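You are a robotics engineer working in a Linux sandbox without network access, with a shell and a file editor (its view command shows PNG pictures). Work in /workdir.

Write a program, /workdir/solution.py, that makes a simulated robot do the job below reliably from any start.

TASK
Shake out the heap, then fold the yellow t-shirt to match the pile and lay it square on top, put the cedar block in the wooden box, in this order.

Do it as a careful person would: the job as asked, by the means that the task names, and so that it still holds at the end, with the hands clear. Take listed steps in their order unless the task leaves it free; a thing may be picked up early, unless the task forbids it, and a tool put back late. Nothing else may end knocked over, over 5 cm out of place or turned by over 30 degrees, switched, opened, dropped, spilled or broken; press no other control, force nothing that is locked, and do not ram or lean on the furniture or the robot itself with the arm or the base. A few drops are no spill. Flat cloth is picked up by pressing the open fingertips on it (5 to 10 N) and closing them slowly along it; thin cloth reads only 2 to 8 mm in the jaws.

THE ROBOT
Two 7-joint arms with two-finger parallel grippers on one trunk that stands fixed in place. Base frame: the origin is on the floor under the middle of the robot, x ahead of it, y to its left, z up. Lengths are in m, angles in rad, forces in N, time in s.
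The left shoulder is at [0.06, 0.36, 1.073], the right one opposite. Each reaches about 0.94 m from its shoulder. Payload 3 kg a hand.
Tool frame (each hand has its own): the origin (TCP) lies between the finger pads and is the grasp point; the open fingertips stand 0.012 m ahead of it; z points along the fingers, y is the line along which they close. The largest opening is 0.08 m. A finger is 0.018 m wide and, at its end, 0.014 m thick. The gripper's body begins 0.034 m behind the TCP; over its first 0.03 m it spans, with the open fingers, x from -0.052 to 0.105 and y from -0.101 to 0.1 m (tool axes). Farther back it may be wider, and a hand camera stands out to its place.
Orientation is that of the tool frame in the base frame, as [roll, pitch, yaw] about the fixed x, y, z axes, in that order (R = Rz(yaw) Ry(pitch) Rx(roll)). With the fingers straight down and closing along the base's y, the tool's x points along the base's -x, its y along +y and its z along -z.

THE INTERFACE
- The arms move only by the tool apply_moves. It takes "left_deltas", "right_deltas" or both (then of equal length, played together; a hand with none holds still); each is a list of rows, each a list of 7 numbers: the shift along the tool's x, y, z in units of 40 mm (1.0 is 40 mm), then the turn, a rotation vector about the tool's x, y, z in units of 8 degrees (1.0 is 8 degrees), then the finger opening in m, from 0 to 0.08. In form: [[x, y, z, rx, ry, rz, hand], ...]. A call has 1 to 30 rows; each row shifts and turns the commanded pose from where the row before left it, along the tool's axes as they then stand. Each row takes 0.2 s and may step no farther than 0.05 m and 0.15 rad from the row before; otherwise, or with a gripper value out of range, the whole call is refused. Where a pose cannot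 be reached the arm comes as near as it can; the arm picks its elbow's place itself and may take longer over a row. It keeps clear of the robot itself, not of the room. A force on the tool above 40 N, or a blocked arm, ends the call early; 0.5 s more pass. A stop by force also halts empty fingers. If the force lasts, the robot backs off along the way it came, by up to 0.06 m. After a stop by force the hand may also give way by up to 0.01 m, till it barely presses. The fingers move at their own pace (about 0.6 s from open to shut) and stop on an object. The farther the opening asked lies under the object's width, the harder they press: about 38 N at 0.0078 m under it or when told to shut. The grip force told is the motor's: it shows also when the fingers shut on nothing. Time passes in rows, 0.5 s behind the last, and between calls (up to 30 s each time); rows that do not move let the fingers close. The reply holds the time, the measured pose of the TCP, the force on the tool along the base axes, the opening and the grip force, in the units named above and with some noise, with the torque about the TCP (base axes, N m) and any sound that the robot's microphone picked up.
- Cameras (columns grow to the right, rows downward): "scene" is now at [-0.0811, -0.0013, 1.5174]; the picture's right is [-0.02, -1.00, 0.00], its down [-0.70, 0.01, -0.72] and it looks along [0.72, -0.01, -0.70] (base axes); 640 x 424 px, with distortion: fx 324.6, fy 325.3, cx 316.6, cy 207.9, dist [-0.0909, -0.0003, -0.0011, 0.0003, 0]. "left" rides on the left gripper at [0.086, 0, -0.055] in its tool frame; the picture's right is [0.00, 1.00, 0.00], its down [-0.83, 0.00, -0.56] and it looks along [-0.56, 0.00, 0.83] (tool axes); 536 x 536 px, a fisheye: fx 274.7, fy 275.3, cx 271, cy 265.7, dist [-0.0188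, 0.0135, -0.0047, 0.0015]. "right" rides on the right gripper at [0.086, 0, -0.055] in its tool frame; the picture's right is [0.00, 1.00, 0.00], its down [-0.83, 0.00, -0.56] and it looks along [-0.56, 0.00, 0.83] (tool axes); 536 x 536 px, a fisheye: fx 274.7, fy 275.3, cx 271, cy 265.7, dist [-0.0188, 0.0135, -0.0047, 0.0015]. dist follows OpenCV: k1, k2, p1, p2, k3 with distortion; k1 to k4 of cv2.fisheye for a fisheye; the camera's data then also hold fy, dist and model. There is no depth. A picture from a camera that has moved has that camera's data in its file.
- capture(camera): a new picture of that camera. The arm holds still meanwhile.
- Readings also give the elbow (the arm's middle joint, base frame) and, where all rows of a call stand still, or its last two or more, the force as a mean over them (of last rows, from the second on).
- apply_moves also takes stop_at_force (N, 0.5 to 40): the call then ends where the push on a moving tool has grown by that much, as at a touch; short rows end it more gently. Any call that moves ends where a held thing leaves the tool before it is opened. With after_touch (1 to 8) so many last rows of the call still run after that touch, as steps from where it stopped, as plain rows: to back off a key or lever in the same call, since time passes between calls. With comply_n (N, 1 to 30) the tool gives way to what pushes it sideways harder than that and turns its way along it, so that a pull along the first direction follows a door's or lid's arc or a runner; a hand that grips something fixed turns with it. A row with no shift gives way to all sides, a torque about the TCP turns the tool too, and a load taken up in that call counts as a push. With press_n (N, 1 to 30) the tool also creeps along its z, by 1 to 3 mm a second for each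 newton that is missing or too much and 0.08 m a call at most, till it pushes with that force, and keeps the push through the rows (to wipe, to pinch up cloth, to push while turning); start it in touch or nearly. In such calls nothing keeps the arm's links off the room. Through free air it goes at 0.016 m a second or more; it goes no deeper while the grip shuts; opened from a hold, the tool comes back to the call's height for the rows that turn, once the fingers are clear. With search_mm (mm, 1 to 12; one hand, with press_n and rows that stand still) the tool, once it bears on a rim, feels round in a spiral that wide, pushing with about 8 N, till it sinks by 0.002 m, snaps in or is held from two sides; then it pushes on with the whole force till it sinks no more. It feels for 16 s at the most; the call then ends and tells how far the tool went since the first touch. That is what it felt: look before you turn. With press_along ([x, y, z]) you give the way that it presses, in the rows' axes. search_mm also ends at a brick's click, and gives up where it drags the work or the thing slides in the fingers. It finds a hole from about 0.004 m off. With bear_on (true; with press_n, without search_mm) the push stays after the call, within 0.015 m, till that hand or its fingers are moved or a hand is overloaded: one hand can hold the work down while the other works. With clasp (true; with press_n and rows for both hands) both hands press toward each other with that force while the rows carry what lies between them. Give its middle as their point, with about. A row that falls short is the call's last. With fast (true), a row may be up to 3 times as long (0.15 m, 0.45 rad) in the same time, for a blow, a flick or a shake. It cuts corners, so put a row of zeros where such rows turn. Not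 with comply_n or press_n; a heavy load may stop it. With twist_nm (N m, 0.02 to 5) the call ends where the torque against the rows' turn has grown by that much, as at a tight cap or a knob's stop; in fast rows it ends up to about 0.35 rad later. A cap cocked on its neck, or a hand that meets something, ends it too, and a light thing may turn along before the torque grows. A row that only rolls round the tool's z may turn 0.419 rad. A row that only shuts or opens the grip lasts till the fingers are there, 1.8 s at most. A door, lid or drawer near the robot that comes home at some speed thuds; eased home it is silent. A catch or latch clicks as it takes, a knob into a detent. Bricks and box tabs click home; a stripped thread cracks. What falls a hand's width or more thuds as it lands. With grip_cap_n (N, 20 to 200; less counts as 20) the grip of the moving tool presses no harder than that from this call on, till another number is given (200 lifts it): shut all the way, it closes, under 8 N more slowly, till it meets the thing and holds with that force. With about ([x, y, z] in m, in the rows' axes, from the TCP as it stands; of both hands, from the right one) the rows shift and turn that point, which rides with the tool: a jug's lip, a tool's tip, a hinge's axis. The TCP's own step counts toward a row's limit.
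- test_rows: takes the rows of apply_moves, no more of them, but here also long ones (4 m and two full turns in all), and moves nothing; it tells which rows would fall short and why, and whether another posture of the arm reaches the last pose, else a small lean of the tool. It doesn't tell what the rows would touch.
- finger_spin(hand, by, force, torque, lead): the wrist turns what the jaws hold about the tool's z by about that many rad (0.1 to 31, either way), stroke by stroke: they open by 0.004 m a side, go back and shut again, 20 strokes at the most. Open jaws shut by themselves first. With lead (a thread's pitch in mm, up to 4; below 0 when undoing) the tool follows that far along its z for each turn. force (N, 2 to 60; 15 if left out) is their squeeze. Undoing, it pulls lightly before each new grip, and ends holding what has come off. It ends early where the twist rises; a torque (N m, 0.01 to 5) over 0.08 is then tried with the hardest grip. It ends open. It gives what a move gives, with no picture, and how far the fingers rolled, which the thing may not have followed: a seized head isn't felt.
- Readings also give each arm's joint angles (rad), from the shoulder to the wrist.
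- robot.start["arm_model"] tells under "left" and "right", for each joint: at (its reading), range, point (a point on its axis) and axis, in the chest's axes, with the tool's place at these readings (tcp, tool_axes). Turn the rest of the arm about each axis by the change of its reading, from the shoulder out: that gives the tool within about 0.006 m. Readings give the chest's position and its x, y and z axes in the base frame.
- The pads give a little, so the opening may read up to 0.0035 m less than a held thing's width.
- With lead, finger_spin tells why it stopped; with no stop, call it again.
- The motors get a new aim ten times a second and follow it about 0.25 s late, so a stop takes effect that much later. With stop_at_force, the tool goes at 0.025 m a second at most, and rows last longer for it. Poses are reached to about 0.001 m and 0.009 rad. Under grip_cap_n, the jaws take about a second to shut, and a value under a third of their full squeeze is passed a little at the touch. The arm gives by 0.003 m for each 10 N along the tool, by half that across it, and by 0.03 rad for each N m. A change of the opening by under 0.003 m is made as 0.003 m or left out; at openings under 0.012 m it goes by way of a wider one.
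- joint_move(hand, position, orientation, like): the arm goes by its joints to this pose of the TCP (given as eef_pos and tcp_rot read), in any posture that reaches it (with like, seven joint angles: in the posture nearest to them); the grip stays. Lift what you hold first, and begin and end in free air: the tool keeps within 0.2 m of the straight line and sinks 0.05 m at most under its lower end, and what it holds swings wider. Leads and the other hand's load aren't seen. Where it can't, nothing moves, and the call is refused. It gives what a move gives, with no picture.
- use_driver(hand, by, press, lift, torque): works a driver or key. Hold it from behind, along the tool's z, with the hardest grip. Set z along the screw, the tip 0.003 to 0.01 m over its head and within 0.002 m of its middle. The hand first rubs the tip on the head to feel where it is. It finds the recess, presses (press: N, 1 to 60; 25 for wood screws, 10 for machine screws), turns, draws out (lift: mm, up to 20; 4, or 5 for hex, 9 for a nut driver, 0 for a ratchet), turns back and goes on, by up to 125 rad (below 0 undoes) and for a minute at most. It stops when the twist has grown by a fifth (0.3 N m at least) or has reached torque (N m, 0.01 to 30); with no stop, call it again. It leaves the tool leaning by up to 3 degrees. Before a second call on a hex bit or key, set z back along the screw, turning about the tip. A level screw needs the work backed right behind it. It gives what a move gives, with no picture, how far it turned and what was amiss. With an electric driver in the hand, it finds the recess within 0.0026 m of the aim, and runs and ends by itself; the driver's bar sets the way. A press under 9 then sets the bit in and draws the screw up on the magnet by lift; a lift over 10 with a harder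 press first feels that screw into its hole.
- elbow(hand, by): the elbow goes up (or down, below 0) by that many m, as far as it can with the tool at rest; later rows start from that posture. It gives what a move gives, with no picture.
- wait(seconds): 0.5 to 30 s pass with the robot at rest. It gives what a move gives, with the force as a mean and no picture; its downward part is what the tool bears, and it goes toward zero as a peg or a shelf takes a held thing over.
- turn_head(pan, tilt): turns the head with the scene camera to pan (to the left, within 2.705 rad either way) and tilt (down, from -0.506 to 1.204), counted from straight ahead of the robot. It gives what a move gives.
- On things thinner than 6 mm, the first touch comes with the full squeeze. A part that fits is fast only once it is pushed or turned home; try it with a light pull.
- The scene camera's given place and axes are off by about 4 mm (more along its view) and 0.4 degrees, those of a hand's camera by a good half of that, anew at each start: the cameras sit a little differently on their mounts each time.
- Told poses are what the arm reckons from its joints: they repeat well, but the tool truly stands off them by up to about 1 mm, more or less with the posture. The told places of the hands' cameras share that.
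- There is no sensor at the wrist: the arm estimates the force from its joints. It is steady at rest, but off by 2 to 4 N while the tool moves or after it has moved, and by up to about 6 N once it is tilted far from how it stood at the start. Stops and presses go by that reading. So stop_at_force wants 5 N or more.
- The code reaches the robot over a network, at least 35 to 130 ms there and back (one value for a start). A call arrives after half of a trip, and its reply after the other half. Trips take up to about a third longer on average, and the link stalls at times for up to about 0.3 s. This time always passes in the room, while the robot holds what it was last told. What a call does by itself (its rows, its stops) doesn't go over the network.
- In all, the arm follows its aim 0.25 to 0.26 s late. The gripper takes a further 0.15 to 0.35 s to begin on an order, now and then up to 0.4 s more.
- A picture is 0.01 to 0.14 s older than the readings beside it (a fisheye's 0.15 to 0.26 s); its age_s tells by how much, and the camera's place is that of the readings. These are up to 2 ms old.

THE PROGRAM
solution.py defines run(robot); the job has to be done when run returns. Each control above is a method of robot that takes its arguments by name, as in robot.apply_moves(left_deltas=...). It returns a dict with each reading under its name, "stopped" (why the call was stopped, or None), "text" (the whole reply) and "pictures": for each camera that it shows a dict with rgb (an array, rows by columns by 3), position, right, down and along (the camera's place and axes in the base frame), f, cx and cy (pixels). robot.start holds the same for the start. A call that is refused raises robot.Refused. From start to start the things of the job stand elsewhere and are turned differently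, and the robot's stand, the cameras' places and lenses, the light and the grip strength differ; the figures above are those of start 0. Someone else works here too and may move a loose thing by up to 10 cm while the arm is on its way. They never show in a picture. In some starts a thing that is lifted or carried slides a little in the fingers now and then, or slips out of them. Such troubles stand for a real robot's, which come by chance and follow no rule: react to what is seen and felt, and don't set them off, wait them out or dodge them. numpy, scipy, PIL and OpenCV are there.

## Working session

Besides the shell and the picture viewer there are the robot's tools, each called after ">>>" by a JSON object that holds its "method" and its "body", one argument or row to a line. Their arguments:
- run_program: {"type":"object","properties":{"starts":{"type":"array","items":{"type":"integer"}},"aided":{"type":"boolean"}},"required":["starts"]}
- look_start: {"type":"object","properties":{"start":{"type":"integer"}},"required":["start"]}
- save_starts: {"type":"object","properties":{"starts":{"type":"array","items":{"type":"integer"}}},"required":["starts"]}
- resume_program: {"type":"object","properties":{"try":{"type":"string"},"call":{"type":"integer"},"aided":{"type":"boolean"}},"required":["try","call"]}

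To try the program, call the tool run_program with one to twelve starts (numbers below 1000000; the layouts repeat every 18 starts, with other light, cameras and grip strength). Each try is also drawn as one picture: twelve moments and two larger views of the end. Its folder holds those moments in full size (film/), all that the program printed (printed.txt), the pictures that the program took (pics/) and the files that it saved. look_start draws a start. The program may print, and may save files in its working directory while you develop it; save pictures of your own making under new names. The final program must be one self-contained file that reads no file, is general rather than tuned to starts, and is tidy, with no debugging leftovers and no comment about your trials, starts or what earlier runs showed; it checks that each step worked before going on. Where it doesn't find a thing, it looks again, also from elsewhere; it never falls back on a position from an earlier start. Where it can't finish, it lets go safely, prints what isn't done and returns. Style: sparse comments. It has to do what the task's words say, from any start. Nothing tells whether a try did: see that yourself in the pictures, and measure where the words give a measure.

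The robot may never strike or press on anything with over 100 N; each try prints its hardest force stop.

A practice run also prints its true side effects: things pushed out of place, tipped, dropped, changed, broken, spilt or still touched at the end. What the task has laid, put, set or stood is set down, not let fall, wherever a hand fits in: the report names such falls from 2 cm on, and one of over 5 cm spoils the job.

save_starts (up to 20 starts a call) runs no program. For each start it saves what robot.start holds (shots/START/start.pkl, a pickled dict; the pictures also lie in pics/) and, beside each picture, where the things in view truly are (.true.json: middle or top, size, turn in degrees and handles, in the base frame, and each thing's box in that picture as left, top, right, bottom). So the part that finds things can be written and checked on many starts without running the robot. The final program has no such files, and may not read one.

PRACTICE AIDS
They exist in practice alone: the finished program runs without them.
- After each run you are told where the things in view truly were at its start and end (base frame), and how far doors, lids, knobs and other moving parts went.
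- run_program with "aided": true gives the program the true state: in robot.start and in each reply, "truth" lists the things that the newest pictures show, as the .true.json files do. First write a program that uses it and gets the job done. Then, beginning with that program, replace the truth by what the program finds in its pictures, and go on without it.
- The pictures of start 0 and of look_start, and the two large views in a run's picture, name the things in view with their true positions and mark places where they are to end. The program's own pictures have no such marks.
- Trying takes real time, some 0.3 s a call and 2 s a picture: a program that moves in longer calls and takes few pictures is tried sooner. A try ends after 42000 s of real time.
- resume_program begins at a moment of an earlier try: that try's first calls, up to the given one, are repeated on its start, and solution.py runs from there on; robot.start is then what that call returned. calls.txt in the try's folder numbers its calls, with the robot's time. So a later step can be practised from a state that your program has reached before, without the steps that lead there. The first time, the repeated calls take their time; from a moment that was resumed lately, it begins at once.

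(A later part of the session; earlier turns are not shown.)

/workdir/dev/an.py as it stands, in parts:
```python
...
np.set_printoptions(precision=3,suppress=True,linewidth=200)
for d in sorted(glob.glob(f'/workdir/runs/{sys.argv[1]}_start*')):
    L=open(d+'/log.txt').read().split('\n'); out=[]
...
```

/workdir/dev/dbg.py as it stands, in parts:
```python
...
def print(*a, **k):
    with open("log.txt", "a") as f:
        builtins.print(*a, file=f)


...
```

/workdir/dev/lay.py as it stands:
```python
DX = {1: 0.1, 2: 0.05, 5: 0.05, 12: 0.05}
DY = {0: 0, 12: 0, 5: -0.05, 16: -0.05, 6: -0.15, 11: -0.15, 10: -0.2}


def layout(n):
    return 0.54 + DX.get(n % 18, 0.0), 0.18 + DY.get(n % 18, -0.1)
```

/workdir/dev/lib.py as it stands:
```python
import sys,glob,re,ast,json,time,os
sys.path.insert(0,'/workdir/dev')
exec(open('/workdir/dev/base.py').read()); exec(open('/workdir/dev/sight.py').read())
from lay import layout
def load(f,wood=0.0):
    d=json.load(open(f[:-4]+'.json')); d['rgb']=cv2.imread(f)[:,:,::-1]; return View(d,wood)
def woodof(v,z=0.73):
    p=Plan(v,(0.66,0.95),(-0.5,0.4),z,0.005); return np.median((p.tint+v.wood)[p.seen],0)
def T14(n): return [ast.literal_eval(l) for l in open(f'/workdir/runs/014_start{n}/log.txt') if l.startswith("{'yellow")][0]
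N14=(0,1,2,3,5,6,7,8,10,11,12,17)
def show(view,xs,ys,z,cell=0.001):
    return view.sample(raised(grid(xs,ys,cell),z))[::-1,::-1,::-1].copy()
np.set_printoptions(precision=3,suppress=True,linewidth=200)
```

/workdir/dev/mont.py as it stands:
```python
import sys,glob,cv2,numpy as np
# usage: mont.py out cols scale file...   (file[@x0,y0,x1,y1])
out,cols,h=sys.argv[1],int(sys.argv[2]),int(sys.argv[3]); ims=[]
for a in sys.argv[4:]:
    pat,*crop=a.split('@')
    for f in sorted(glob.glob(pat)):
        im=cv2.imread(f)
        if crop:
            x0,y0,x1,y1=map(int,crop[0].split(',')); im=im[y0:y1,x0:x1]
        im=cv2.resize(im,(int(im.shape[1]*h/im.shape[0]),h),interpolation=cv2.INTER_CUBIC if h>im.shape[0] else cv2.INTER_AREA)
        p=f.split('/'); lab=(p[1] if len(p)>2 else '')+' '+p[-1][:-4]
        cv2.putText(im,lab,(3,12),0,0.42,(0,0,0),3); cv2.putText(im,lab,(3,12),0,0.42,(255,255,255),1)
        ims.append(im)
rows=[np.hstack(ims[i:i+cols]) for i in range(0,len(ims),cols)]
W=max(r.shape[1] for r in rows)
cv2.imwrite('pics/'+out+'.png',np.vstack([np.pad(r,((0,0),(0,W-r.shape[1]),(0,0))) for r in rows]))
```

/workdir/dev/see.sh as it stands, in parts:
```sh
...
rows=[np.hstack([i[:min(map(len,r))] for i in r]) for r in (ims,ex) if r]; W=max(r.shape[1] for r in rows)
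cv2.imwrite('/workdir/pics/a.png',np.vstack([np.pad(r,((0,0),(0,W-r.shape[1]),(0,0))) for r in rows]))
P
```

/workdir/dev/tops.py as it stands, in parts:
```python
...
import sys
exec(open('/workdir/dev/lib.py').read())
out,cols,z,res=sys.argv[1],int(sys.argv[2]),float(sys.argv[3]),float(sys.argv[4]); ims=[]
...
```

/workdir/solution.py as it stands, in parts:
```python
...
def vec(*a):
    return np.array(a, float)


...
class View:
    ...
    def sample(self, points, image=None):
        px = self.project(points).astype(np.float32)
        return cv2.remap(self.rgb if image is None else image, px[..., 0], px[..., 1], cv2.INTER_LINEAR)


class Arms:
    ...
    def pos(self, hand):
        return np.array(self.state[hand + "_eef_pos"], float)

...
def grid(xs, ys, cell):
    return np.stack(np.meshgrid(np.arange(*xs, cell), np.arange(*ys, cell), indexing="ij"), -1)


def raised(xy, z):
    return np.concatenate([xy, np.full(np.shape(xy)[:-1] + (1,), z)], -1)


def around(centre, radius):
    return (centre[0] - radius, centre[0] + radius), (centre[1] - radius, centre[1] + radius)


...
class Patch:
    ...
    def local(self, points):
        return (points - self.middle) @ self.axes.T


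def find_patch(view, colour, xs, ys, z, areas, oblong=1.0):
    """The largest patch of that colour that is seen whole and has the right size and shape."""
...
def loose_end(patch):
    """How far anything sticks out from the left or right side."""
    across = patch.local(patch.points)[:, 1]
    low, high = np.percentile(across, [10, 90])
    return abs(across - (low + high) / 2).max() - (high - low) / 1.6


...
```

>>> {"method": "run_program", "body": {
  "starts": [66,67,68,69,70,71,72,73,74,75,76,77]
}}

```text
start 66: the program ran to its end; ended at 151 s after 78 calls; force stops 0; side effects: none; picture: runs/027_start66/film.png
truly, at the start (base frame, m): yellow t-shirt middle [0.749, 0.277, 0.762], its own corners (two of the hem, then the upper outer ends) [[0.745, 0.356, 0.731], [0.754, 0.284, 0.731], [0.651, 0.228, 0.731], [0.826, 0.332, 0.731]], the middle of its top edge [0.727, 0.193, 0.735], 20% lying open; cedar block middle [0.637, -0.421, 0.74], turned -99.0 degrees; wooden box top [0.782, -0.205, 0.735], turned -88.0 degrees; folded green t-shirt middle [0.774, -0.172, 0.766], turned -87.0 degrees; folded blue t-shirt middle [0.787, -0.178, 0.745], turned -89.0 degrees; wooden box middle [0.782, -0.205, 0.75], turned -88.0 degrees
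truly, at the end (base frame, m): yellow t-shirt middle [0.762, -0.169, 0.787], its own corners (two of the hem, then the upper outer ends) [[0.85, -0.117, 0.788], [0.848, -0.205, 0.778], [0.776, -0.14, 0.778], [0.773, -0.196, 0.783]], the middle of its top edge [0.873, -0.165, 0.778], 30% lying open; cedar block middle [0.765, -0.313, 0.745], turned 3.0 degrees; wooden box top [0.782, -0.205, 0.735], turned -88.0 degrees; folded green t-shirt middle [0.774, -0.172, 0.766], turned -87.0 degrees; wooden box middle [0.782, -0.205, 0.75], turned -88.0 degrees; folded blue t-shirt middle [0.787, -0.178, 0.745], turned -89.0 degrees; pink basket middle [0.829, 0.586, 0.772], turned -8.0 degrees

start 67: the program ran to its end; ended at 159 s after 78 calls; force stops 0; side effects: none; picture: runs/027_start67/film.png
truly, at the start (base frame, m): yellow t-shirt middle [0.699, 0.177, 0.762], its own corners (two of the hem, then the upper outer ends) [[0.695, 0.256, 0.731], [0.704, 0.184, 0.731], [0.601, 0.128, 0.731], [0.776, 0.232, 0.731]], the middle of its top edge [0.677, 0.093, 0.735], 20% lying open; cedar block middle [0.626, -0.543, 0.74], turned -63.0 degrees; wooden box top [0.746, -0.308, 0.735], turned -86.0 degrees; folded green t-shirt middle [0.737, -0.275, 0.766], turned -85.0 degrees; wooden box middle [0.746, -0.308, 0.75], turned -86.0 degrees; folded blue t-shirt middle [0.751, -0.279, 0.745], turned -88.0 degrees; pink basket middle [0.733, 0.466, 0.772], turned 3.0 degrees
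truly, at the end (base frame, m): yellow t-shirt middle [0.733, -0.269, 0.787], its own corners (two of the hem, then the upper outer ends) [[0.799, -0.209, 0.783], [0.833, -0.3, 0.779], [0.759, -0.221, 0.777], [0.751, -0.297, 0.783]], the middle of its top edge [0.849, -0.264, 0.778], 30% lying open; cedar block middle [0.73, -0.413, 0.745], turned 6.0 degrees; wooden box top [0.746, -0.308, 0.735], turned -86.0 degrees; pink basket middle [0.733, 0.466, 0.772], turned 3.0 degrees; folded green t-shirt middle [0.737, -0.275, 0.766], turned -85.0 degrees; wooden box middle [0.746, -0.308, 0.75], turned -86.0 degrees; folded blue t-shirt middle [0.751, -0.279, 0.745], turned -88.0 degrees

start 68: the program ran to its end; ended at 170 s after 94 calls; force stops 0; side effects: none; picture: runs/027_start68/film.png
truly, at the start (base frame, m): yellow t-shirt middle [0.681, 0.183, 0.762], its own corners (two of the hem, then the upper outer ends) [[0.685, 0.104, 0.731], [0.676, 0.176, 0.731], [0.779, 0.232, 0.731], [0.604, 0.128, 0.731]], the middle of its top edge [0.703, 0.267, 0.735], 21% lying open; cedar block middle [0.609, -0.546, 0.74], turned -78.0 degrees; wooden box top [0.752, -0.31, 0.735], turned -92.0 degrees; folded green t-shirt middle [0.746, -0.276, 0.766], turned -91.0 degrees; folded blue t-shirt middle [0.757, -0.286, 0.745], turned -93.0 degrees; wooden box middle [0.752, -0.31, 0.75], turned -92.0 degrees
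truly, at the end (base frame, m): yellow t-shirt middle [0.745, -0.271, 0.787], its own corners (two of the hem, then the upper outer ends) [[0.81, -0.207, 0.789], [0.837, -0.331, 0.78], [0.784, -0.254, 0.778], [0.753, -0.282, 0.781]], the middle of its top edge [0.861, -0.264, 0.777], 30% lying open; cedar block middle [0.725, -0.411, 0.745], turned -3.0 degrees; wooden box top [0.752, -0.31, 0.735], turned -92.0 degrees; folded green t-shirt middle [0.746, -0.276, 0.766], turned -91.0 degrees; pink basket middle [0.757, 0.468, 0.772], turned -2.0 degrees; wooden box middle [0.752, -0.31, 0.75], turned -92.0 degrees; folded blue t-shirt middle [0.757, -0.286, 0.745], turned -93.0 degrees
Moving the block: the block was missed

start 69: the program ran to its end; ended at 157 s after 78 calls; force stops 0; side effects: none; picture: runs/027_start69/film.png
truly, at the start (base frame, m): yellow t-shirt middle [0.699, 0.177, 0.762], its own corners (two of the hem, then the upper outer ends) [[0.695, 0.256, 0.731], [0.704, 0.184, 0.731], [0.601, 0.128, 0.731], [0.776, 0.232, 0.731]], the middle of its top edge [0.677, 0.093, 0.735], 20% lying open; cedar block middle [0.589, -0.534, 0.74], turned -104.0 degrees; wooden box top [0.732, -0.312, 0.735], turned -90.0 degrees; folded green t-shirt middle [0.725, -0.279, 0.766], turned -89.0 degrees; folded blue t-shirt middle [0.736, -0.287, 0.745], turned -92.0 degrees; wooden box middle [0.732, -0.312, 0.75], turned -90.0 degrees; pink basket middle [0.767, 0.492, 0.772], turned -5.0 degrees
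truly, at the end (base frame, m): yellow t-shirt middle [0.722, -0.276, 0.787], its own corners (two of the hem, then the upper outer ends) [[0.8, -0.23, 0.788], [0.816, -0.317, 0.78], [0.753, -0.238, 0.777], [0.721, -0.189, 0.778]], the middle of its top edge [0.839, -0.281, 0.778], 30% lying open; cedar block middle [0.713, -0.421, 0.745], turned -1.0 degrees; wooden box top [0.732, -0.312, 0.735], turned -90.0 degrees; folded green t-shirt middle [0.725, -0.279, 0.766], turned -89.0 degrees; wooden box middle [0.732, -0.312, 0.75], turned -90.0 degrees; folded blue t-shirt middle [0.736, -0.287, 0.745], turned -92.0 degrees; pink basket middle [0.767, 0.492, 0.772], turned -5.0 degrees

start 70: the program ran to its end; ended at 165 s after 91 calls; force stops 0; side effects: none; picture: runs/027_start70/film.png
truly, at the start (base frame, m): yellow t-shirt middle [0.699, 0.227, 0.762], its own corners (two of the hem, then the upper outer ends) [[0.695, 0.306, 0.731], [0.704, 0.234, 0.731], [0.601, 0.178, 0.731], [0.776, 0.282, 0.731]], the middle of its top edge [0.677, 0.143, 0.735], 20% lying open; cedar block middle [0.629, -0.475, 0.74], turned -77.0 degrees; wooden box top [0.74, -0.26, 0.735], turned -88.0 degrees; folded green t-shirt middle [0.732, -0.227, 0.766], turned -86.0 degrees; wooden box middle [0.74, -0.26, 0.75], turned -88.0 degrees; folded blue t-shirt middle [0.745, -0.233, 0.745], turned -89.0 degrees
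truly, at the end (base frame, m): yellow t-shirt middle [0.729, -0.227, 0.788], its own corners (two of the hem, then the upper outer ends) [[0.812, -0.185, 0.786], [0.827, -0.249, 0.779], [0.759, -0.174, 0.778], [0.749, -0.268, 0.786]], the middle of its top edge [0.842, -0.225, 0.778], 28% lying open; cedar block middle [0.725, -0.368, 0.745], turned 3.0 degrees; wooden box top [0.74, -0.26, 0.735], turned -88.0 degrees; folded green t-shirt middle [0.732, -0.227, 0.766], turned -86.0 degrees; wooden box middle [0.74, -0.26, 0.75], turned -88.0 degrees; pink basket middle [0.756, 0.515, 0.772], turned 3.0 degrees; folded blue t-shirt middle [0.745, -0.233, 0.745], turned -89.0 degrees

start 71: the program ran to its end; ended at 259 s after 140 calls; force stops 0; side effects: none; picture: runs/027_start71/film.png
truly, at the start (base frame, m): yellow t-shirt middle [0.681, 0.183, 0.762], its own corners (two of the hem, then the upper outer ends) [[0.685, 0.104, 0.731], [0.676, 0.176, 0.731], [0.779, 0.232, 0.731], [0.604, 0.128, 0.731]], the middle of its top edge [0.703, 0.267, 0.735], 21% lying open; cedar block middle [0.626, -0.54, 0.74], turned -64.0 degrees; wooden box top [0.71, -0.308, 0.735], turned -86.0 degrees; folded green t-shirt middle [0.701, -0.276, 0.766], turned -85.0 degrees; wooden box middle [0.71, -0.308, 0.75], turned -86.0 degrees; folded blue t-shirt middle [0.715, -0.28, 0.745], turned -88.0 degrees
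truly, at the end (base frame, m): yellow t-shirt middle [0.694, -0.271, 0.788], its own corners (two of the hem, then the upper outer ends) [[0.764, -0.226, 0.789], [0.779, -0.306, 0.786], [0.728, -0.22, 0.777], [0.7, -0.285, 0.781]], the middle of its top edge [0.805, -0.266, 0.778], 28% lying open; cedar block middle [0.696, -0.416, 0.745], turned 4.0 degrees; wooden box top [0.71, -0.308, 0.735], turned -86.0 degrees; folded green t-shirt middle [0.701, -0.276, 0.766], turned -85.0 degrees; pink basket middle [0.736, 0.485, 0.772], turned -2.0 degrees; wooden box middle [0.71, -0.308, 0.75], turned -86.0 degrees; folded blue t-shirt middle [0.715, -0.28, 0.745], turned -88.0 degrees

start 72: the program ran to its end; ended at 174 s after 93 calls; force stops 0; side effects: none; picture: runs/027_start72/film.png
truly, at the start (base frame, m): yellow t-shirt middle [0.699, 0.277, 0.762], its own corners (two of the hem, then the upper outer ends) [[0.695, 0.356, 0.731], [0.704, 0.284, 0.731], [0.601, 0.228, 0.731], [0.776, 0.332, 0.731]], the middle of its top edge [0.677, 0.193, 0.735], 20% lying open; cedar block middle [0.63, -0.443, 0.74], turned -76.0 degrees; wooden box top [0.72, -0.215, 0.735], turned -94.0 degrees; folded green t-shirt middle [0.716, -0.181, 0.766], turned -92.0 degrees; folded blue t-shirt middle [0.726, -0.192, 0.745], turned -95.0 degrees; wooden box middle [0.72, -0.215, 0.75], turned -94.0 degrees
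truly, at the end (base frame, m): yellow t-shirt middle [0.712, -0.178, 0.788], its own corners (two of the hem, then the upper outer ends) [[0.776, -0.145, 0.79], [0.801, -0.23, 0.778], [0.741, -0.15, 0.778], [0.732, -0.196, 0.782]], the middle of its top edge [0.825, -0.179, 0.778], 30% lying open; cedar block middle [0.694, -0.322, 0.745], turned -3.0 degrees; wooden box top [0.72, -0.215, 0.735], turned -94.0 degrees; folded green t-shirt middle [0.716, -0.181, 0.766], turned -92.0 degrees; wooden box middle [0.72, -0.215, 0.75], turned -94.0 degrees; folded blue t-shirt middle [0.726, -0.192, 0.745], turned -95.0 degrees; pink basket middle [0.763, 0.581, 0.772], turned 14.0 degrees
Moving the block: the block was missed

start 73: the program ran to its end; ended at 161 s after 78 calls; force stops 0; side effects: none; picture: runs/027_start73/film.png
truly, at the start (base frame, m): yellow t-shirt middle [0.799, 0.177, 0.762], its own corners (two of the hem, then the upper outer ends) [[0.795, 0.256, 0.731], [0.804, 0.184, 0.731], [0.701, 0.128, 0.731], [0.876, 0.232, 0.731]], the middle of its top edge [0.777, 0.093, 0.735], 20% lying open; cedar block middle [0.712, -0.528, 0.74], turned -97.0 degrees; wooden box top [0.825, -0.31, 0.735], turned -90.0 degrees; folded green t-shirt middle [0.818, -0.277, 0.766], turned -89.0 degrees; wooden box middle [0.825, -0.31, 0.75], turned -90.0 degrees; folded blue t-shirt middle [0.829, -0.284, 0.745], turned -91.0 degrees
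truly, at the end (base frame, m): yellow t-shirt middle [0.813, -0.276, 0.787], its own corners (two of the hem, then the upper outer ends) [[0.892, -0.251, 0.785], [0.89, -0.313, 0.778], [0.827, -0.242, 0.778], [0.826, -0.294, 0.782]], the middle of its top edge [0.929, -0.286, 0.778], 30% lying open; cedar block middle [0.806, -0.419, 0.745], turned 1.0 degrees; wooden box top [0.825, -0.31, 0.735], turned -90.0 degrees; folded green t-shirt middle [0.818, -0.277, 0.766], turned -89.0 degrees; wooden box middle [0.825, -0.31, 0.75], turned -90.0 degrees; folded blue t-shirt middle [0.829, -0.284, 0.745], turned -91.0 degrees; pink basket middle [0.873, 0.497, 0.772], turned 8.0 degrees

start 74: the program ran to its end; ended at 145 s after 78 calls; force stops 0; side effects: none; picture: runs/027_start74/film.png
truly, at the start (base frame, m): yellow t-shirt middle [0.731, 0.183, 0.762], its own corners (two of the hem, then the upper outer ends) [[0.735, 0.104, 0.731], [0.726, 0.176, 0.731], [0.829, 0.232, 0.731], [0.654, 0.128, 0.731]], the middle of its top edge [0.753, 0.267, 0.735], 21% lying open; cedar block middle [0.67, -0.542, 0.74], turned -70.0 degrees; wooden box top [0.775, -0.31, 0.735], turned -90.0 degrees; folded green t-shirt middle [0.768, -0.277, 0.766], turned -89.0 degrees; wooden box middle [0.775, -0.31, 0.75], turned -90.0 degrees; folded blue t-shirt middle [0.779, -0.284, 0.745], turned -91.0 degrees
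truly, at the end (base frame, m): yellow t-shirt middle [0.762, -0.275, 0.787], its own corners (two of the hem, then the upper outer ends) [[0.831, -0.218, 0.792], [0.856, -0.323, 0.778], [0.794, -0.245, 0.778], [0.778, -0.298, 0.781]], the middle of its top edge [0.875, -0.274, 0.778], 29% lying open; cedar block middle [0.752, -0.415, 0.745], turned 0.0 degrees; wooden box top [0.775, -0.31, 0.735], turned -90.0 degrees; folded green t-shirt middle [0.768, -0.277, 0.766], turned -89.0 degrees; pink basket middle [0.788, 0.464, 0.772], turned -1.0 degrees; wooden box middle [0.775, -0.31, 0.75], turned -90.0 degrees; folded blue t-shirt middle [0.779, -0.284, 0.745], turned -91.0 degrees

start 75: the program ran to its end; ended at 175 s after 91 calls; force stops 0; side effects: none; picture: runs/027_start75/film.png
truly, at the start (base frame, m): yellow t-shirt middle [0.699, 0.177, 0.762], its own corners (two of the hem, then the upper outer ends) [[0.695, 0.256, 0.731], [0.704, 0.184, 0.731], [0.601, 0.128, 0.731], [0.776, 0.232, 0.731]], the middle of its top edge [0.677, 0.093, 0.735], 20% lying open; cedar block middle [0.59, -0.517, 0.74], turned -92.0 degrees; wooden box top [0.719, -0.307, 0.735], turned -84.0 degrees; folded green t-shirt middle [0.709, -0.274, 0.766], turned -82.0 degrees; wooden box middle [0.719, -0.307, 0.75], turned -84.0 degrees; folded blue t-shirt middle [0.722, -0.276, 0.745], turned -85.0 degrees
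truly, at the end (base frame, m): yellow t-shirt middle [0.705, -0.268, 0.787], its own corners (two of the hem, then the upper outer ends) [[0.769, -0.238, 0.789], [0.806, -0.302, 0.778], [0.734, -0.236, 0.778], [0.714, -0.294, 0.782]], the middle of its top edge [0.818, -0.246, 0.777], 30% lying open; cedar block middle [0.709, -0.415, 0.745], turned 7.0 degrees; wooden box top [0.719, -0.307, 0.735], turned -84.0 degrees; folded green t-shirt middle [0.709, -0.274, 0.766], turned -82.0 degrees; wooden box middle [0.719, -0.307, 0.75], turned -84.0 degrees; folded blue t-shirt middle [0.722, -0.276, 0.745], turned -85.0 degrees; pink basket middle [0.776, 0.505, 0.772], turned -2.0 degrees

start 76: the program ran to its end; ended at 153 s after 78 calls; force stops 0; side effects: none; picture: runs/027_start76/film.png
truly, at the start (base frame, m): yellow t-shirt middle [0.681, 0.183, 0.762], its own corners (two of the hem, then the upper outer ends) [[0.685, 0.104, 0.731], [0.676, 0.176, 0.731], [0.779, 0.232, 0.731], [0.604, 0.128, 0.731]], the middle of its top edge [0.703, 0.267, 0.735], 21% lying open; cedar block middle [0.608, -0.529, 0.74], turned -85.0 degrees; wooden box top [0.728, -0.31, 0.735], turned -93.0 degrees; folded green t-shirt middle [0.723, -0.276, 0.766], turned -92.0 degrees; folded blue t-shirt middle [0.733, -0.287, 0.745], turned -95.0 degrees; wooden box middle [0.728, -0.31, 0.75], turned -93.0 degrees
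truly, at the end (base frame, m): yellow t-shirt middle [0.715, -0.277, 0.787], its own corners (two of the hem, then the upper outer ends) [[0.787, -0.246, 0.785], [0.803, -0.325, 0.778], [0.743, -0.249, 0.778], [0.731, -0.305, 0.781]], the middle of its top edge [0.83, -0.28, 0.778], 30% lying open; cedar block middle [0.7, -0.416, 0.745], turned -3.0 degrees; wooden box top [0.728, -0.31, 0.735], turned -93.0 degrees; pink basket middle [0.719, 0.481, 0.772], turned -2.0 degrees; folded green t-shirt middle [0.723, -0.277, 0.766], turned -92.0 degrees; wooden box middle [0.728, -0.31, 0.75], turned -93.0 degrees; folded blue t-shirt middle [0.733, -0.287, 0.745], turned -95.0 degrees

start 77: the program ran to its end; ended at 188 s after 100 calls; force stops 0; side effects: none; picture: runs/027_start77/film.png
truly, at the start (base frame, m): yellow t-shirt middle [0.731, 0.233, 0.762], its own corners (two of the hem, then the upper outer ends) [[0.735, 0.154, 0.731], [0.726, 0.226, 0.731], [0.829, 0.282, 0.731], [0.654, 0.178, 0.731]], the middle of its top edge [0.753, 0.317, 0.735], 21% lying open; cedar block middle [0.676, -0.468, 0.74], turned -72.0 degrees; wooden box top [0.775, -0.259, 0.735], turned -90.0 degrees; folded green t-shirt middle [0.768, -0.225, 0.766], turned -89.0 degrees; folded blue t-shirt middle [0.779, -0.233, 0.745], turned -92.0 degrees; wooden box middle [0.775, -0.259, 0.75], turned -90.0 degrees
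truly, at the end (base frame, m): yellow t-shirt middle [0.764, -0.224, 0.788], its own corners (two of the hem, then the upper outer ends) [[0.839, -0.181, 0.788], [0.861, -0.239, 0.779], [0.796, -0.161, 0.778], [0.79, -0.245, 0.786]], the middle of its top edge [0.873, -0.232, 0.779], 27% lying open; cedar block middle [0.748, -0.359, 0.745], turned 0.0 degrees; wooden box top [0.775, -0.259, 0.735], turned -90.0 degrees; folded green t-shirt middle [0.768, -0.225, 0.766], turned -89.0 degrees; wooden box middle [0.775, -0.259, 0.75], turned -90.0 degrees; pink basket middle [0.796, 0.532, 0.772], turned -1.0 degrees; folded blue t-shirt middle [0.779, -0.233, 0.745], turned -92.0 degrees
```

```bash
cd /workdir; cmp solution.py dev/final_027.py && echo same
cat > dev/judge.py <<'E'
# usage: judge.py RUN ; top views + measures of the last picture over the pile
exec(open('/workdir/dev/lib.py').read())
ims=[]
for d in sorted(glob.glob(f'/workdir/runs/{sys.argv[1]}_start*'), key=lambda d:int(d.split('start')[-1])):
    fs=[f for f in sorted(glob.glob(d+'/pics/*_right.png')) if not f.endswith('000_right.png')]
    wood=woodof(load(fs[0])); vs=[load(f,wood) for f in fs]
    piles=[(i,find_patch(v,green,(0.5,1.1),(-0.7,0.1),0.771,(0.02,0.1))) for i,v in enumerate(vs)]
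    piles=[(i,p) for i,p in piles if p]
    if not piles: print(d,'no pile'); continue
    k,pile=piles[-1]
    over=[i for i,v in enumerate(vs) if i>k and np.linalg.norm(v.pos[:2]-pile.middle-vec(-0.106,0))<0.04]
    if not over: print(d,'no view over the pile'); continue
    v=vs[over[-1]]; p=find_patch(v,shirt,*around(pile.middle,0.35),0.789,(0.01,0.2))
    low,high=np.percentile(pile.local(p.points),[0.1,99.9],axis=0); l0,h0=np.percentile(pile.local(pile.points),[0.1,99.9],axis=0)
    print(d.split('/')[-1],'views',len(over),'edges near,right,far,left',np.r_[l0-low,high-h0],'size',high-low,'pile',h0-l0,'turn %.1f loose %.3f'%(p.angle-pile.angle,loose_end(p)))
    g=grid((-.16,.16-1e-6),(-.16,.16-1e-6),0.0009)
    im=v.sample(raised(pile.middle+g@pile.axes,0.792))[::-1,::-1,::-1].copy()
    c=im.shape[0]/2; a,b=0.229/2/0.0009,0.189/2/0.0009
    cv2.rectangle(im,(int(c-b),int(c-a)),(int(c+b),int(c+a)),(255,0,0),1); cv2.line(im,(int(c),0),(int(c),25),(255,0,0),1)
    cv2.putText(im,d.split('start')[-1],(3,16),0,0.6,(0,0,0),2); ims.append(im)
while len(ims)%4: ims.append(0*ims[0])
cv2.imwrite('/workdir/pics/a.png',np.vstack([np.hstack(ims[i:i+4]) for i in range(0,len(ims),4)]))
E
python3 dev/judge.py 027; tail -n 3 runs/027_start*/printed.txt | grep -v "^$" | tr '\n' ' '
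```

```text
same
027_start66 views 2 edges near,right,far,left [ 0.008  0.006 -0.001  0.016] size [0.224 0.206] pile [0.217 0.184] turn -3.0 loose 0.004
027_start67 views 2 edges near,right,far,left [0.003 0.001 0.007 0.011] size [0.225 0.194] pile [0.215 0.181] turn 0.5 loose 0.002
027_start68 views 2 edges near,right,far,left [0.003 0.009 0.008 0.012] size [0.224 0.204] pile [0.213 0.182] turn 2.0 loose 0.002
027_start69 views 2 edges near,right,far,left [-0.002  0.008  0.009  0.005] size [0.223 0.197] pile [0.217 0.184] turn -1.0 loose 0.003
027_start70 views 2 edges near,right,far,left [-0.005  0.003  0.007  0.004] size [0.217 0.188] pile [0.215 0.182] turn -0.5 loose 0.006
027_start71 views 2 edges near,right,far,left [0.003 0.001 0.003 0.01 ] size [0.224 0.195] pile [0.218 0.184] turn 1.5 loose 0.006
027_start72 views 2 edges near,right,far,left [-0.004  0.006  0.01   0.013] size [0.218 0.2  ] pile [0.212 0.181] turn 1.5 loose 0.003
027_start73 views 2 edges near,right,far,left [0.008 0.011 0.003 0.012] size [0.229 0.206] pile [0.218 0.183] turn -4.5 loose 0.006
027_start74 views 2 edges near,right,far,left [0.006 0.013 0.004 0.006] size [0.225 0.202] pile [0.215 0.182] turn -1.0 loose 0.002
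027_start75 views 2 edges near,right,far,left [-0.001  0.004  0.006  0.013] size [0.221 0.198] pile [0.216 0.181] turn 1.0 loose 0.002
027_start76 views 2 edges near,right,far,left [0.003 0.013 0.006 0.011] size [0.227 0.206] pile [0.218 0.182] turn -3.0 loose 0.002
027_start77 views 2 edges near,right,far,left [-0.004  0.002  0.     0.002] size [0.21  0.186] pile [0.214 0.182] turn 1.5 loose 0.006
==> runs/027_start66/printed.txt <== ==> runs/027_start67/printed.txt <== ==> runs/027_start68/printed.txt <== Moving the block: the block was missed ==> runs/027_start69/printed.txt <== ==> runs/027_start70/printed.txt <== ==> runs/027_start71/printed.txt <== ==> runs/027_start72/printed.txt <== Moving the block: the block was missed ==> runs/027_start73/printed.txt <== ==> runs/027_start74/printed.txt <== ==> runs/027_start75/printed.txt <== ==> runs/027_start76/printed.txt <== ==> runs/027_start77/printed.txt <== 
```

View /workdir/pics/a.png

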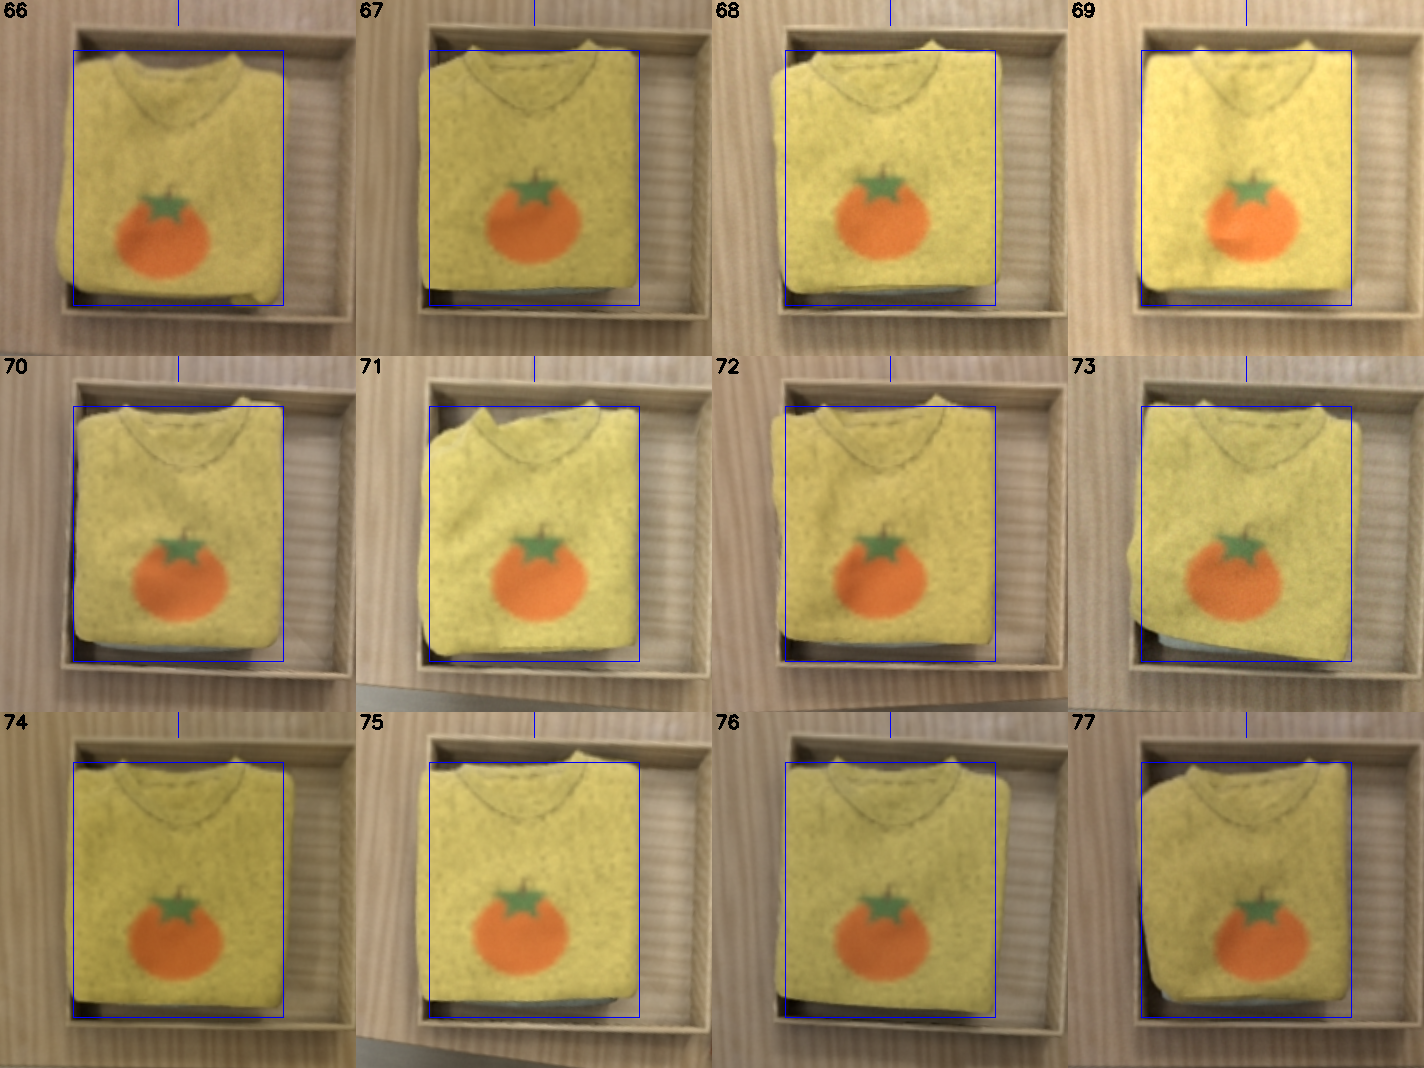

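```bash
cd /workdir; cat > /tmp/b.py <<'E'
exec(open('/workdir/dev/lib.py').read())
for n in (68,72,74):
    d=f'/workdir/runs/027_start{n}'
    fs=[f for f in sorted(glob.glob(d+'/pics/*_right.png')) if not f.endswith('000_right.png')]
    wood=woodof(load(fs[0])); print(n)
    for f in fs:
        v=load(f,wood); b=find_patch(v,cedar,(0.545,1.05),(-0.85,0.1),0.75,(0.001,0.005),1.4)
        print('  ',f[-13:],v.pos,b and (b.middle,b.angle,b.size))
    print(' | '.join(l.strip() for l in open(d+'/calls.txt').readlines()[-34:]))
E
python3 /tmp/b.py; for n in 70 71 75 77; do echo $n $(ls runs/027_start$n/pics/*.png | sed 's/.*\///; s/.png//; s/_scene/s/; s/_left/l/; s/_right/r/'); grep -c joint_move runs/027_start$n/calls.txt; done; python3 dev/mont.py a 6 280 $(ls runs/027_start71/pics/*_scene.png | sed -n 3,20p | sed 's/$/@130,0,450,330/')
```

```text
68
   005_right.png [ 0.534 -0.3    1.174] (array([ 0.604, -0.54 ]), np.float64(12.0), array([0.034, 0.078]))
   019_right.png [ 0.525 -0.272  1.014] None
   059_right.png [ 0.562 -0.276  1.107] (array([ 0.605, -0.538]), np.float64(12.5), array([0.034, 0.08 ]))
   072_right.png [ 0.632 -0.277  1.145] (array([ 0.606, -0.54 ]), np.float64(13.5), array([0.036, 0.079]))
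   082_right.png [ 0.631 -0.275  1.145] (array([ 0.607, -0.54 ]), np.float64(13.0), array([0.036, 0.079]))
   084_right.png [ 0.533 -0.459  1.146] (array([ 0.604, -0.544]), np.float64(14.0), array([0.033, 0.071]))
   087_right.png [ 0.59  -0.547  0.936] (array([ 0.607, -0.546]), np.float64(12.5), array([0.032, 0.069]))
   103_right.png [ 0.533 -0.458  1.145] (array([ 0.583, -0.49 ]), np.float64(14.0), array([0.033, 0.07 ]))
   105_right.png [ 0.569 -0.493  0.935] (array([ 0.586, -0.491]), np.float64(12.5), array([0.032, 0.069]))
   117_right.png [ 0.533 -0.46   1.146] (array([ 0.718, -0.411]), np.float64(-5.0), array([0.071, 0.032]))
61 126.1 s apply_moves | 62 128.8 s apply_moves | 63 128.9 s capture | 64 131.4 s apply_moves | 65 131.5 s capture | 66 133.2 s apply_moves | 67 133.3 s capture | 68 134.4 s apply_moves | 69 136.2 s apply_moves | 70 137.7 s apply_moves | 71 138.6 s apply_moves | 72 139.4 s apply_moves | 73 141.1 s apply_moves | 74 141.9 s apply_moves | 75 142.8 s apply_moves | 76 144.4 s apply_moves | 77 145.2 s apply_moves | 78 146.4 s apply_moves | 79 147.7 s apply_moves | 80 149.4 s apply_moves | 81 149.6 s capture | 82 151.3 s apply_moves | 83 151.4 s capture | 84 153.2 s apply_moves | 85 155.0 s apply_moves | 86 157.2 s apply_moves | 87 158.9 s apply_moves | 88 162.3 s apply_moves | 89 164.3 s apply_moves | 90 165.9 s apply_moves | 91 167.2 s apply_moves | 92 169.1 s apply_moves | 93 169.2 s capture | 94 170.3 s apply_moves
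72
   005_right.png [ 0.534 -0.3    1.174] (array([ 0.627, -0.441]), np.float64(14.5), array([0.034, 0.073]))
   019_right.png [ 0.527 -0.173  1.013] None
   060_right.png [ 0.562 -0.185  1.104] (array([ 0.627, -0.437]), np.float64(16.0), array([0.034, 0.08 ]))
   073_right.png [ 0.601 -0.185  1.146] (array([ 0.628, -0.438]), np.float64(13.5), array([0.034, 0.079]))
   082_right.png [ 0.601 -0.183  1.145] (array([ 0.631, -0.436]), np.float64(14.5), array([0.034, 0.078]))
   084_right.png [ 0.534 -0.367  1.145] (array([ 0.627, -0.442]), np.float64(15.0), array([0.034, 0.071]))
   086_right.png [ 0.611 -0.446  0.935] (array([ 0.63 , -0.445]), np.float64(14.0), array([0.032, 0.068]))
   100_right.png [ 0.534 -0.368  1.145] (array([ 0.669, -0.503]), np.float64(13.0), array([0.035, 0.074]))
   103_right.png [ 0.653 -0.507  0.935] (array([ 0.673, -0.508]), np.float64(11.5), array([0.032, 0.068]))
   114_right.png [ 0.534 -0.369  1.145] (array([ 0.69 , -0.324]), np.float64(-2.5), array([0.072, 0.032]))
60 119.9 s apply_moves | 61 126.2 s apply_moves | 62 132.6 s apply_moves | 63 135.2 s apply_moves | 64 135.4 s capture | 65 137.1 s apply_moves | 66 137.2 s capture | 67 139.0 s apply_moves | 68 139.1 s capture | 69 140.1 s apply_moves | 70 141.2 s apply_moves | 71 143.0 s apply_moves | 72 143.8 s apply_moves | 73 144.6 s apply_moves | 74 146.8 s apply_moves | 75 148.3 s apply_moves | 76 150.0 s apply_moves | 77 151.2 s apply_moves | 78 152.4 s apply_moves | 79 154.2 s apply_moves | 80 154.3 s capture | 81 156.2 s apply_moves | 82 156.4 s capture | 83 157.8 s apply_moves | 84 158.8 s apply_moves | 85 161.0 s apply_moves | 86 162.7 s apply_moves | 87 166.1 s apply_moves | 88 167.7 s apply_moves | 89 169.3 s apply_moves | 90 170.5 s apply_moves | 91 172.5 s apply_moves | 92 172.6 s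 capture | 93 173.5 s apply_moves
74
   005_right.png [ 0.534 -0.3    1.174] (array([ 0.665, -0.541]), np.float64(18.5), array([0.034, 0.079]))
   019_right.png [ 0.579 -0.275  1.014] None
   057_right.png [ 0.615 -0.281  1.105] (array([ 0.666, -0.539]), np.float64(18.5), array([0.035, 0.081]))
   070_right.png [ 0.651 -0.279  1.145] (array([ 0.666, -0.541]), np.float64(19.5), array([0.036, 0.08 ]))
   080_right.png [ 0.652 -0.28   1.146] (array([ 0.667, -0.541]), np.float64(20.0), array([0.036, 0.08 ]))
   082_right.png [ 0.587 -0.463  1.145] (array([ 0.666, -0.544]), np.float64(20.0), array([0.034, 0.072]))
   085_right.png [ 0.65  -0.548  0.935] (array([ 0.668, -0.545]), np.float64(18.5), array([0.032, 0.069]))
   097_right.png [ 0.586 -0.464  1.144] (array([ 0.748, -0.418]), np.float64(0.0), array([0.072, 0.033]))
45 84.4 s capture | 46 84.5 s capture | 47 86.4 s apply_moves | 48 87.9 s apply_moves | 49 89.3 s apply_moves | 50 91.5 s apply_moves | 51 94.9 s apply_moves | 52 98.2 s apply_moves | 53 99.4 s apply_moves | 54 100.4 s apply_moves | 55 102.0 s apply_moves | 56 102.1 s capture | 57 104.4 s apply_moves | 58 105.4 s apply_moves | 59 107.2 s apply_moves | 60 113.4 s apply_moves | 61 119.6 s apply_moves | 62 122.3 s apply_moves | 63 122.4 s capture | 64 124.2 s apply_moves | 65 124.2 s capture | 66 125.9 s apply_moves | 67 126.0 s capture | 68 127.8 s apply_moves | 69 129.5 s apply_moves | 70 131.7 s apply_moves | 71 133.4 s apply_moves | 72 136.9 s apply_moves | 73 138.7 s apply_moves | 74 140.3 s apply_moves | 75 141.5 s apply_moves | 76 143.5 s apply_moves | 77 143.6 s capture | 78 145.2 s apply_moves
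70 000l 000r 000s 003s 004l 005r 008l 017s 018r 024s 030l 037s 046l 058l 059r 072r 082r 084r 087r 099r 101r 113r
1
71 000l 000r 000s 003s 004l 005r 008l 017s 018r 022s 023r 033s 034r 040s 048s 049r 052s 053r 059s 066s 067r 070s 071r 077s 084s 085r 088s 089r 095s 100l 106s 114l 125l 126r 137r 146r 148r 150r 161r
1
75 000l 000r 000s 003s 004l 005r 008l 018s 019r 026s 032l 038s 047l 058l 059r 072r 082r 085r 087r 099r 101r 113r
1
77 000l 000r 000s 003s 004l 005r 008l 017s 018r 022s 023r 033s 034r 044s 045r 051s 056l 063s 072l 083l 084r 097r 106r 108r 110r 122r
0
```

View /workdir/pics/a.png

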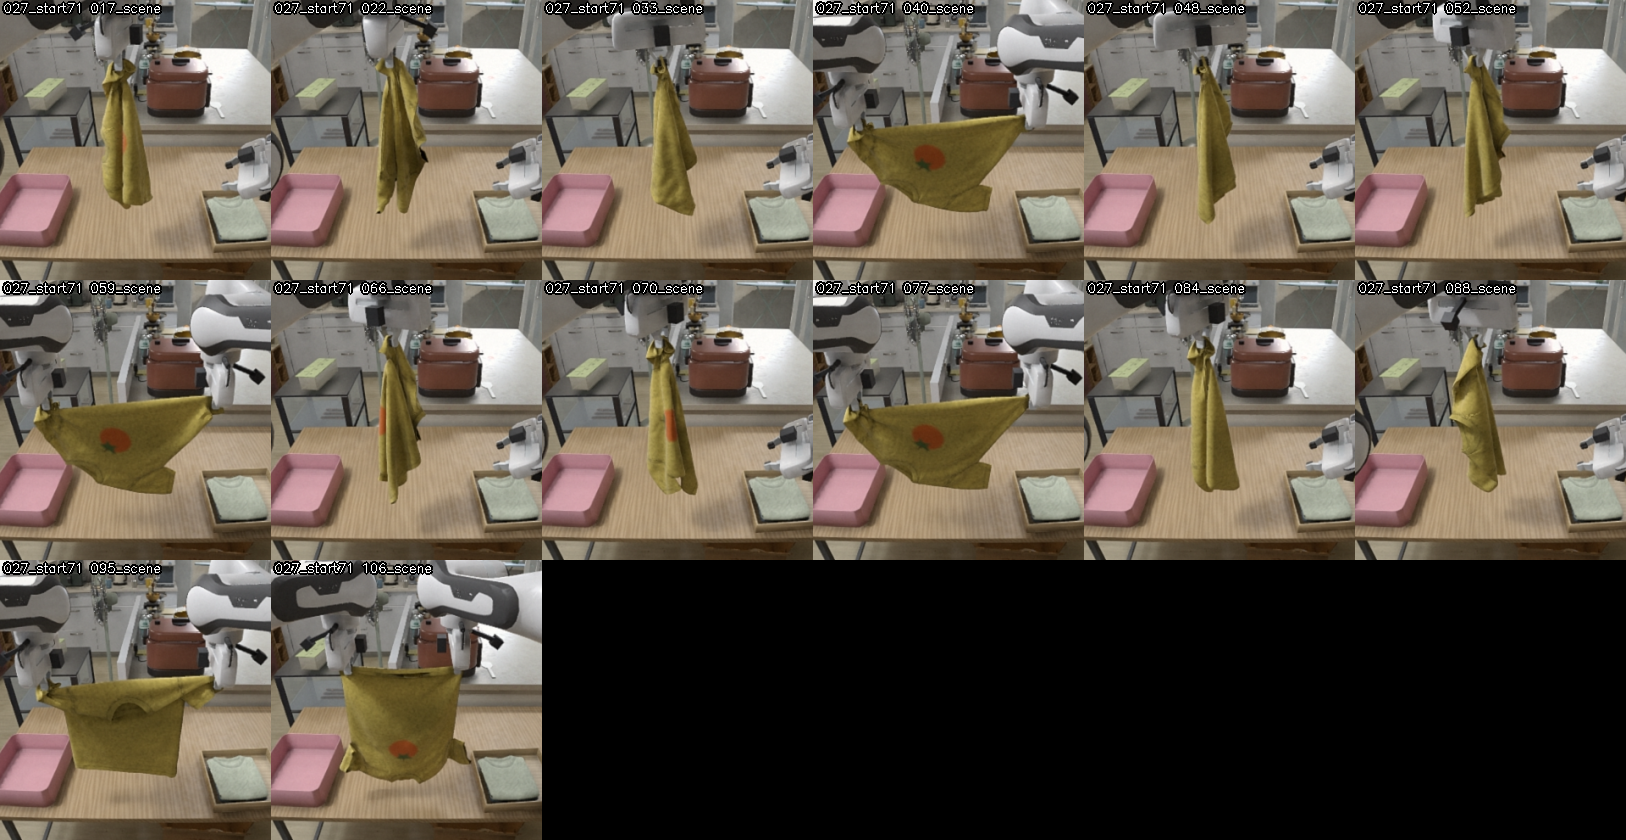

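```bash
cd /workdir; python3 dev/mont.py a 6 260 $(for n in $(seq 66 77); do ls runs/027_start$n/pics/*_right.png | tail -1 | sed 's/$/@40,0,440,340/'; done); sed -n '/    def open_out/,/    # Folding/p' solution.py; sed -n '/    def fold_shirt/,/    # The block/p' solution.py
```

```text
    def open_out(self, holder, yaw):
        """Takes the low tip with the free hand until that is the other sleeve and the print faces away.

        Returns half the span and the hang."""
        retries, aimed, turns = 3, False, chain((185.0, -45.0), repeat(95.0))
        for _ in range(10):
            taker = OTHER[holder]
            tip, facing = self.hang(holder, yaw, True)
            if not facing and not aimed:
                yaw += next(turns) * SIDE[holder]
                tip, _ = self.hang(holder, yaw, False)
            reach = tip - self.pos(holder)
            span = np.linalg.norm(reach)
            self.take_tip(taker, tip)
            aimed = not self.holds(taker) and np.linalg.norm(reach[:2]) > 0.05
            cloth = self.holds(taker) and self.stretch_out(holder, span)
            if cloth and cloth.front < 0.0015:
                return 0.49 * span, cloth
            if aimed:
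                yaw += wrap(-165.0 * SIDE[holder] - heading(reach))
            elif not cloth and self.holds(taker):
                retries -= 1
                if not (self.holds(holder) and retries >= 0 and 0.385 < span < 0.46):
                    holder, taker, yaw, retries = taker, holder, -75.0 * SIDE[taker], 0
            self.drop_hold(taker)
            if cloth:
                (holder, yaw), retries = self.change_hands(holder), 3
        raise Failed("the shirt did not hang open")

    # Folding
    def fold_shirt(self):
        """Begins again from the shirt as it lies whenever a step fails."""
        for divide in (-0.08, *[self.lane] * 4):
            try:
                hand, yaw = self.persist(lambda: self.pick_up(divide))
                self.lay_hem(*self.open_out(hand, yaw))
                self.persist(self.pinch_hem)
                self.fold_in_half()
                self.turn_onto_pile(self.persist(self.pinch_fold))
                return self.square_up()
            except (Failed, self.robot.Refused) as error:
                print("Folding:", error)
                self.lay_down()
        raise Failed("the yellow t-shirt is not folded on the pile")

    # The block
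```

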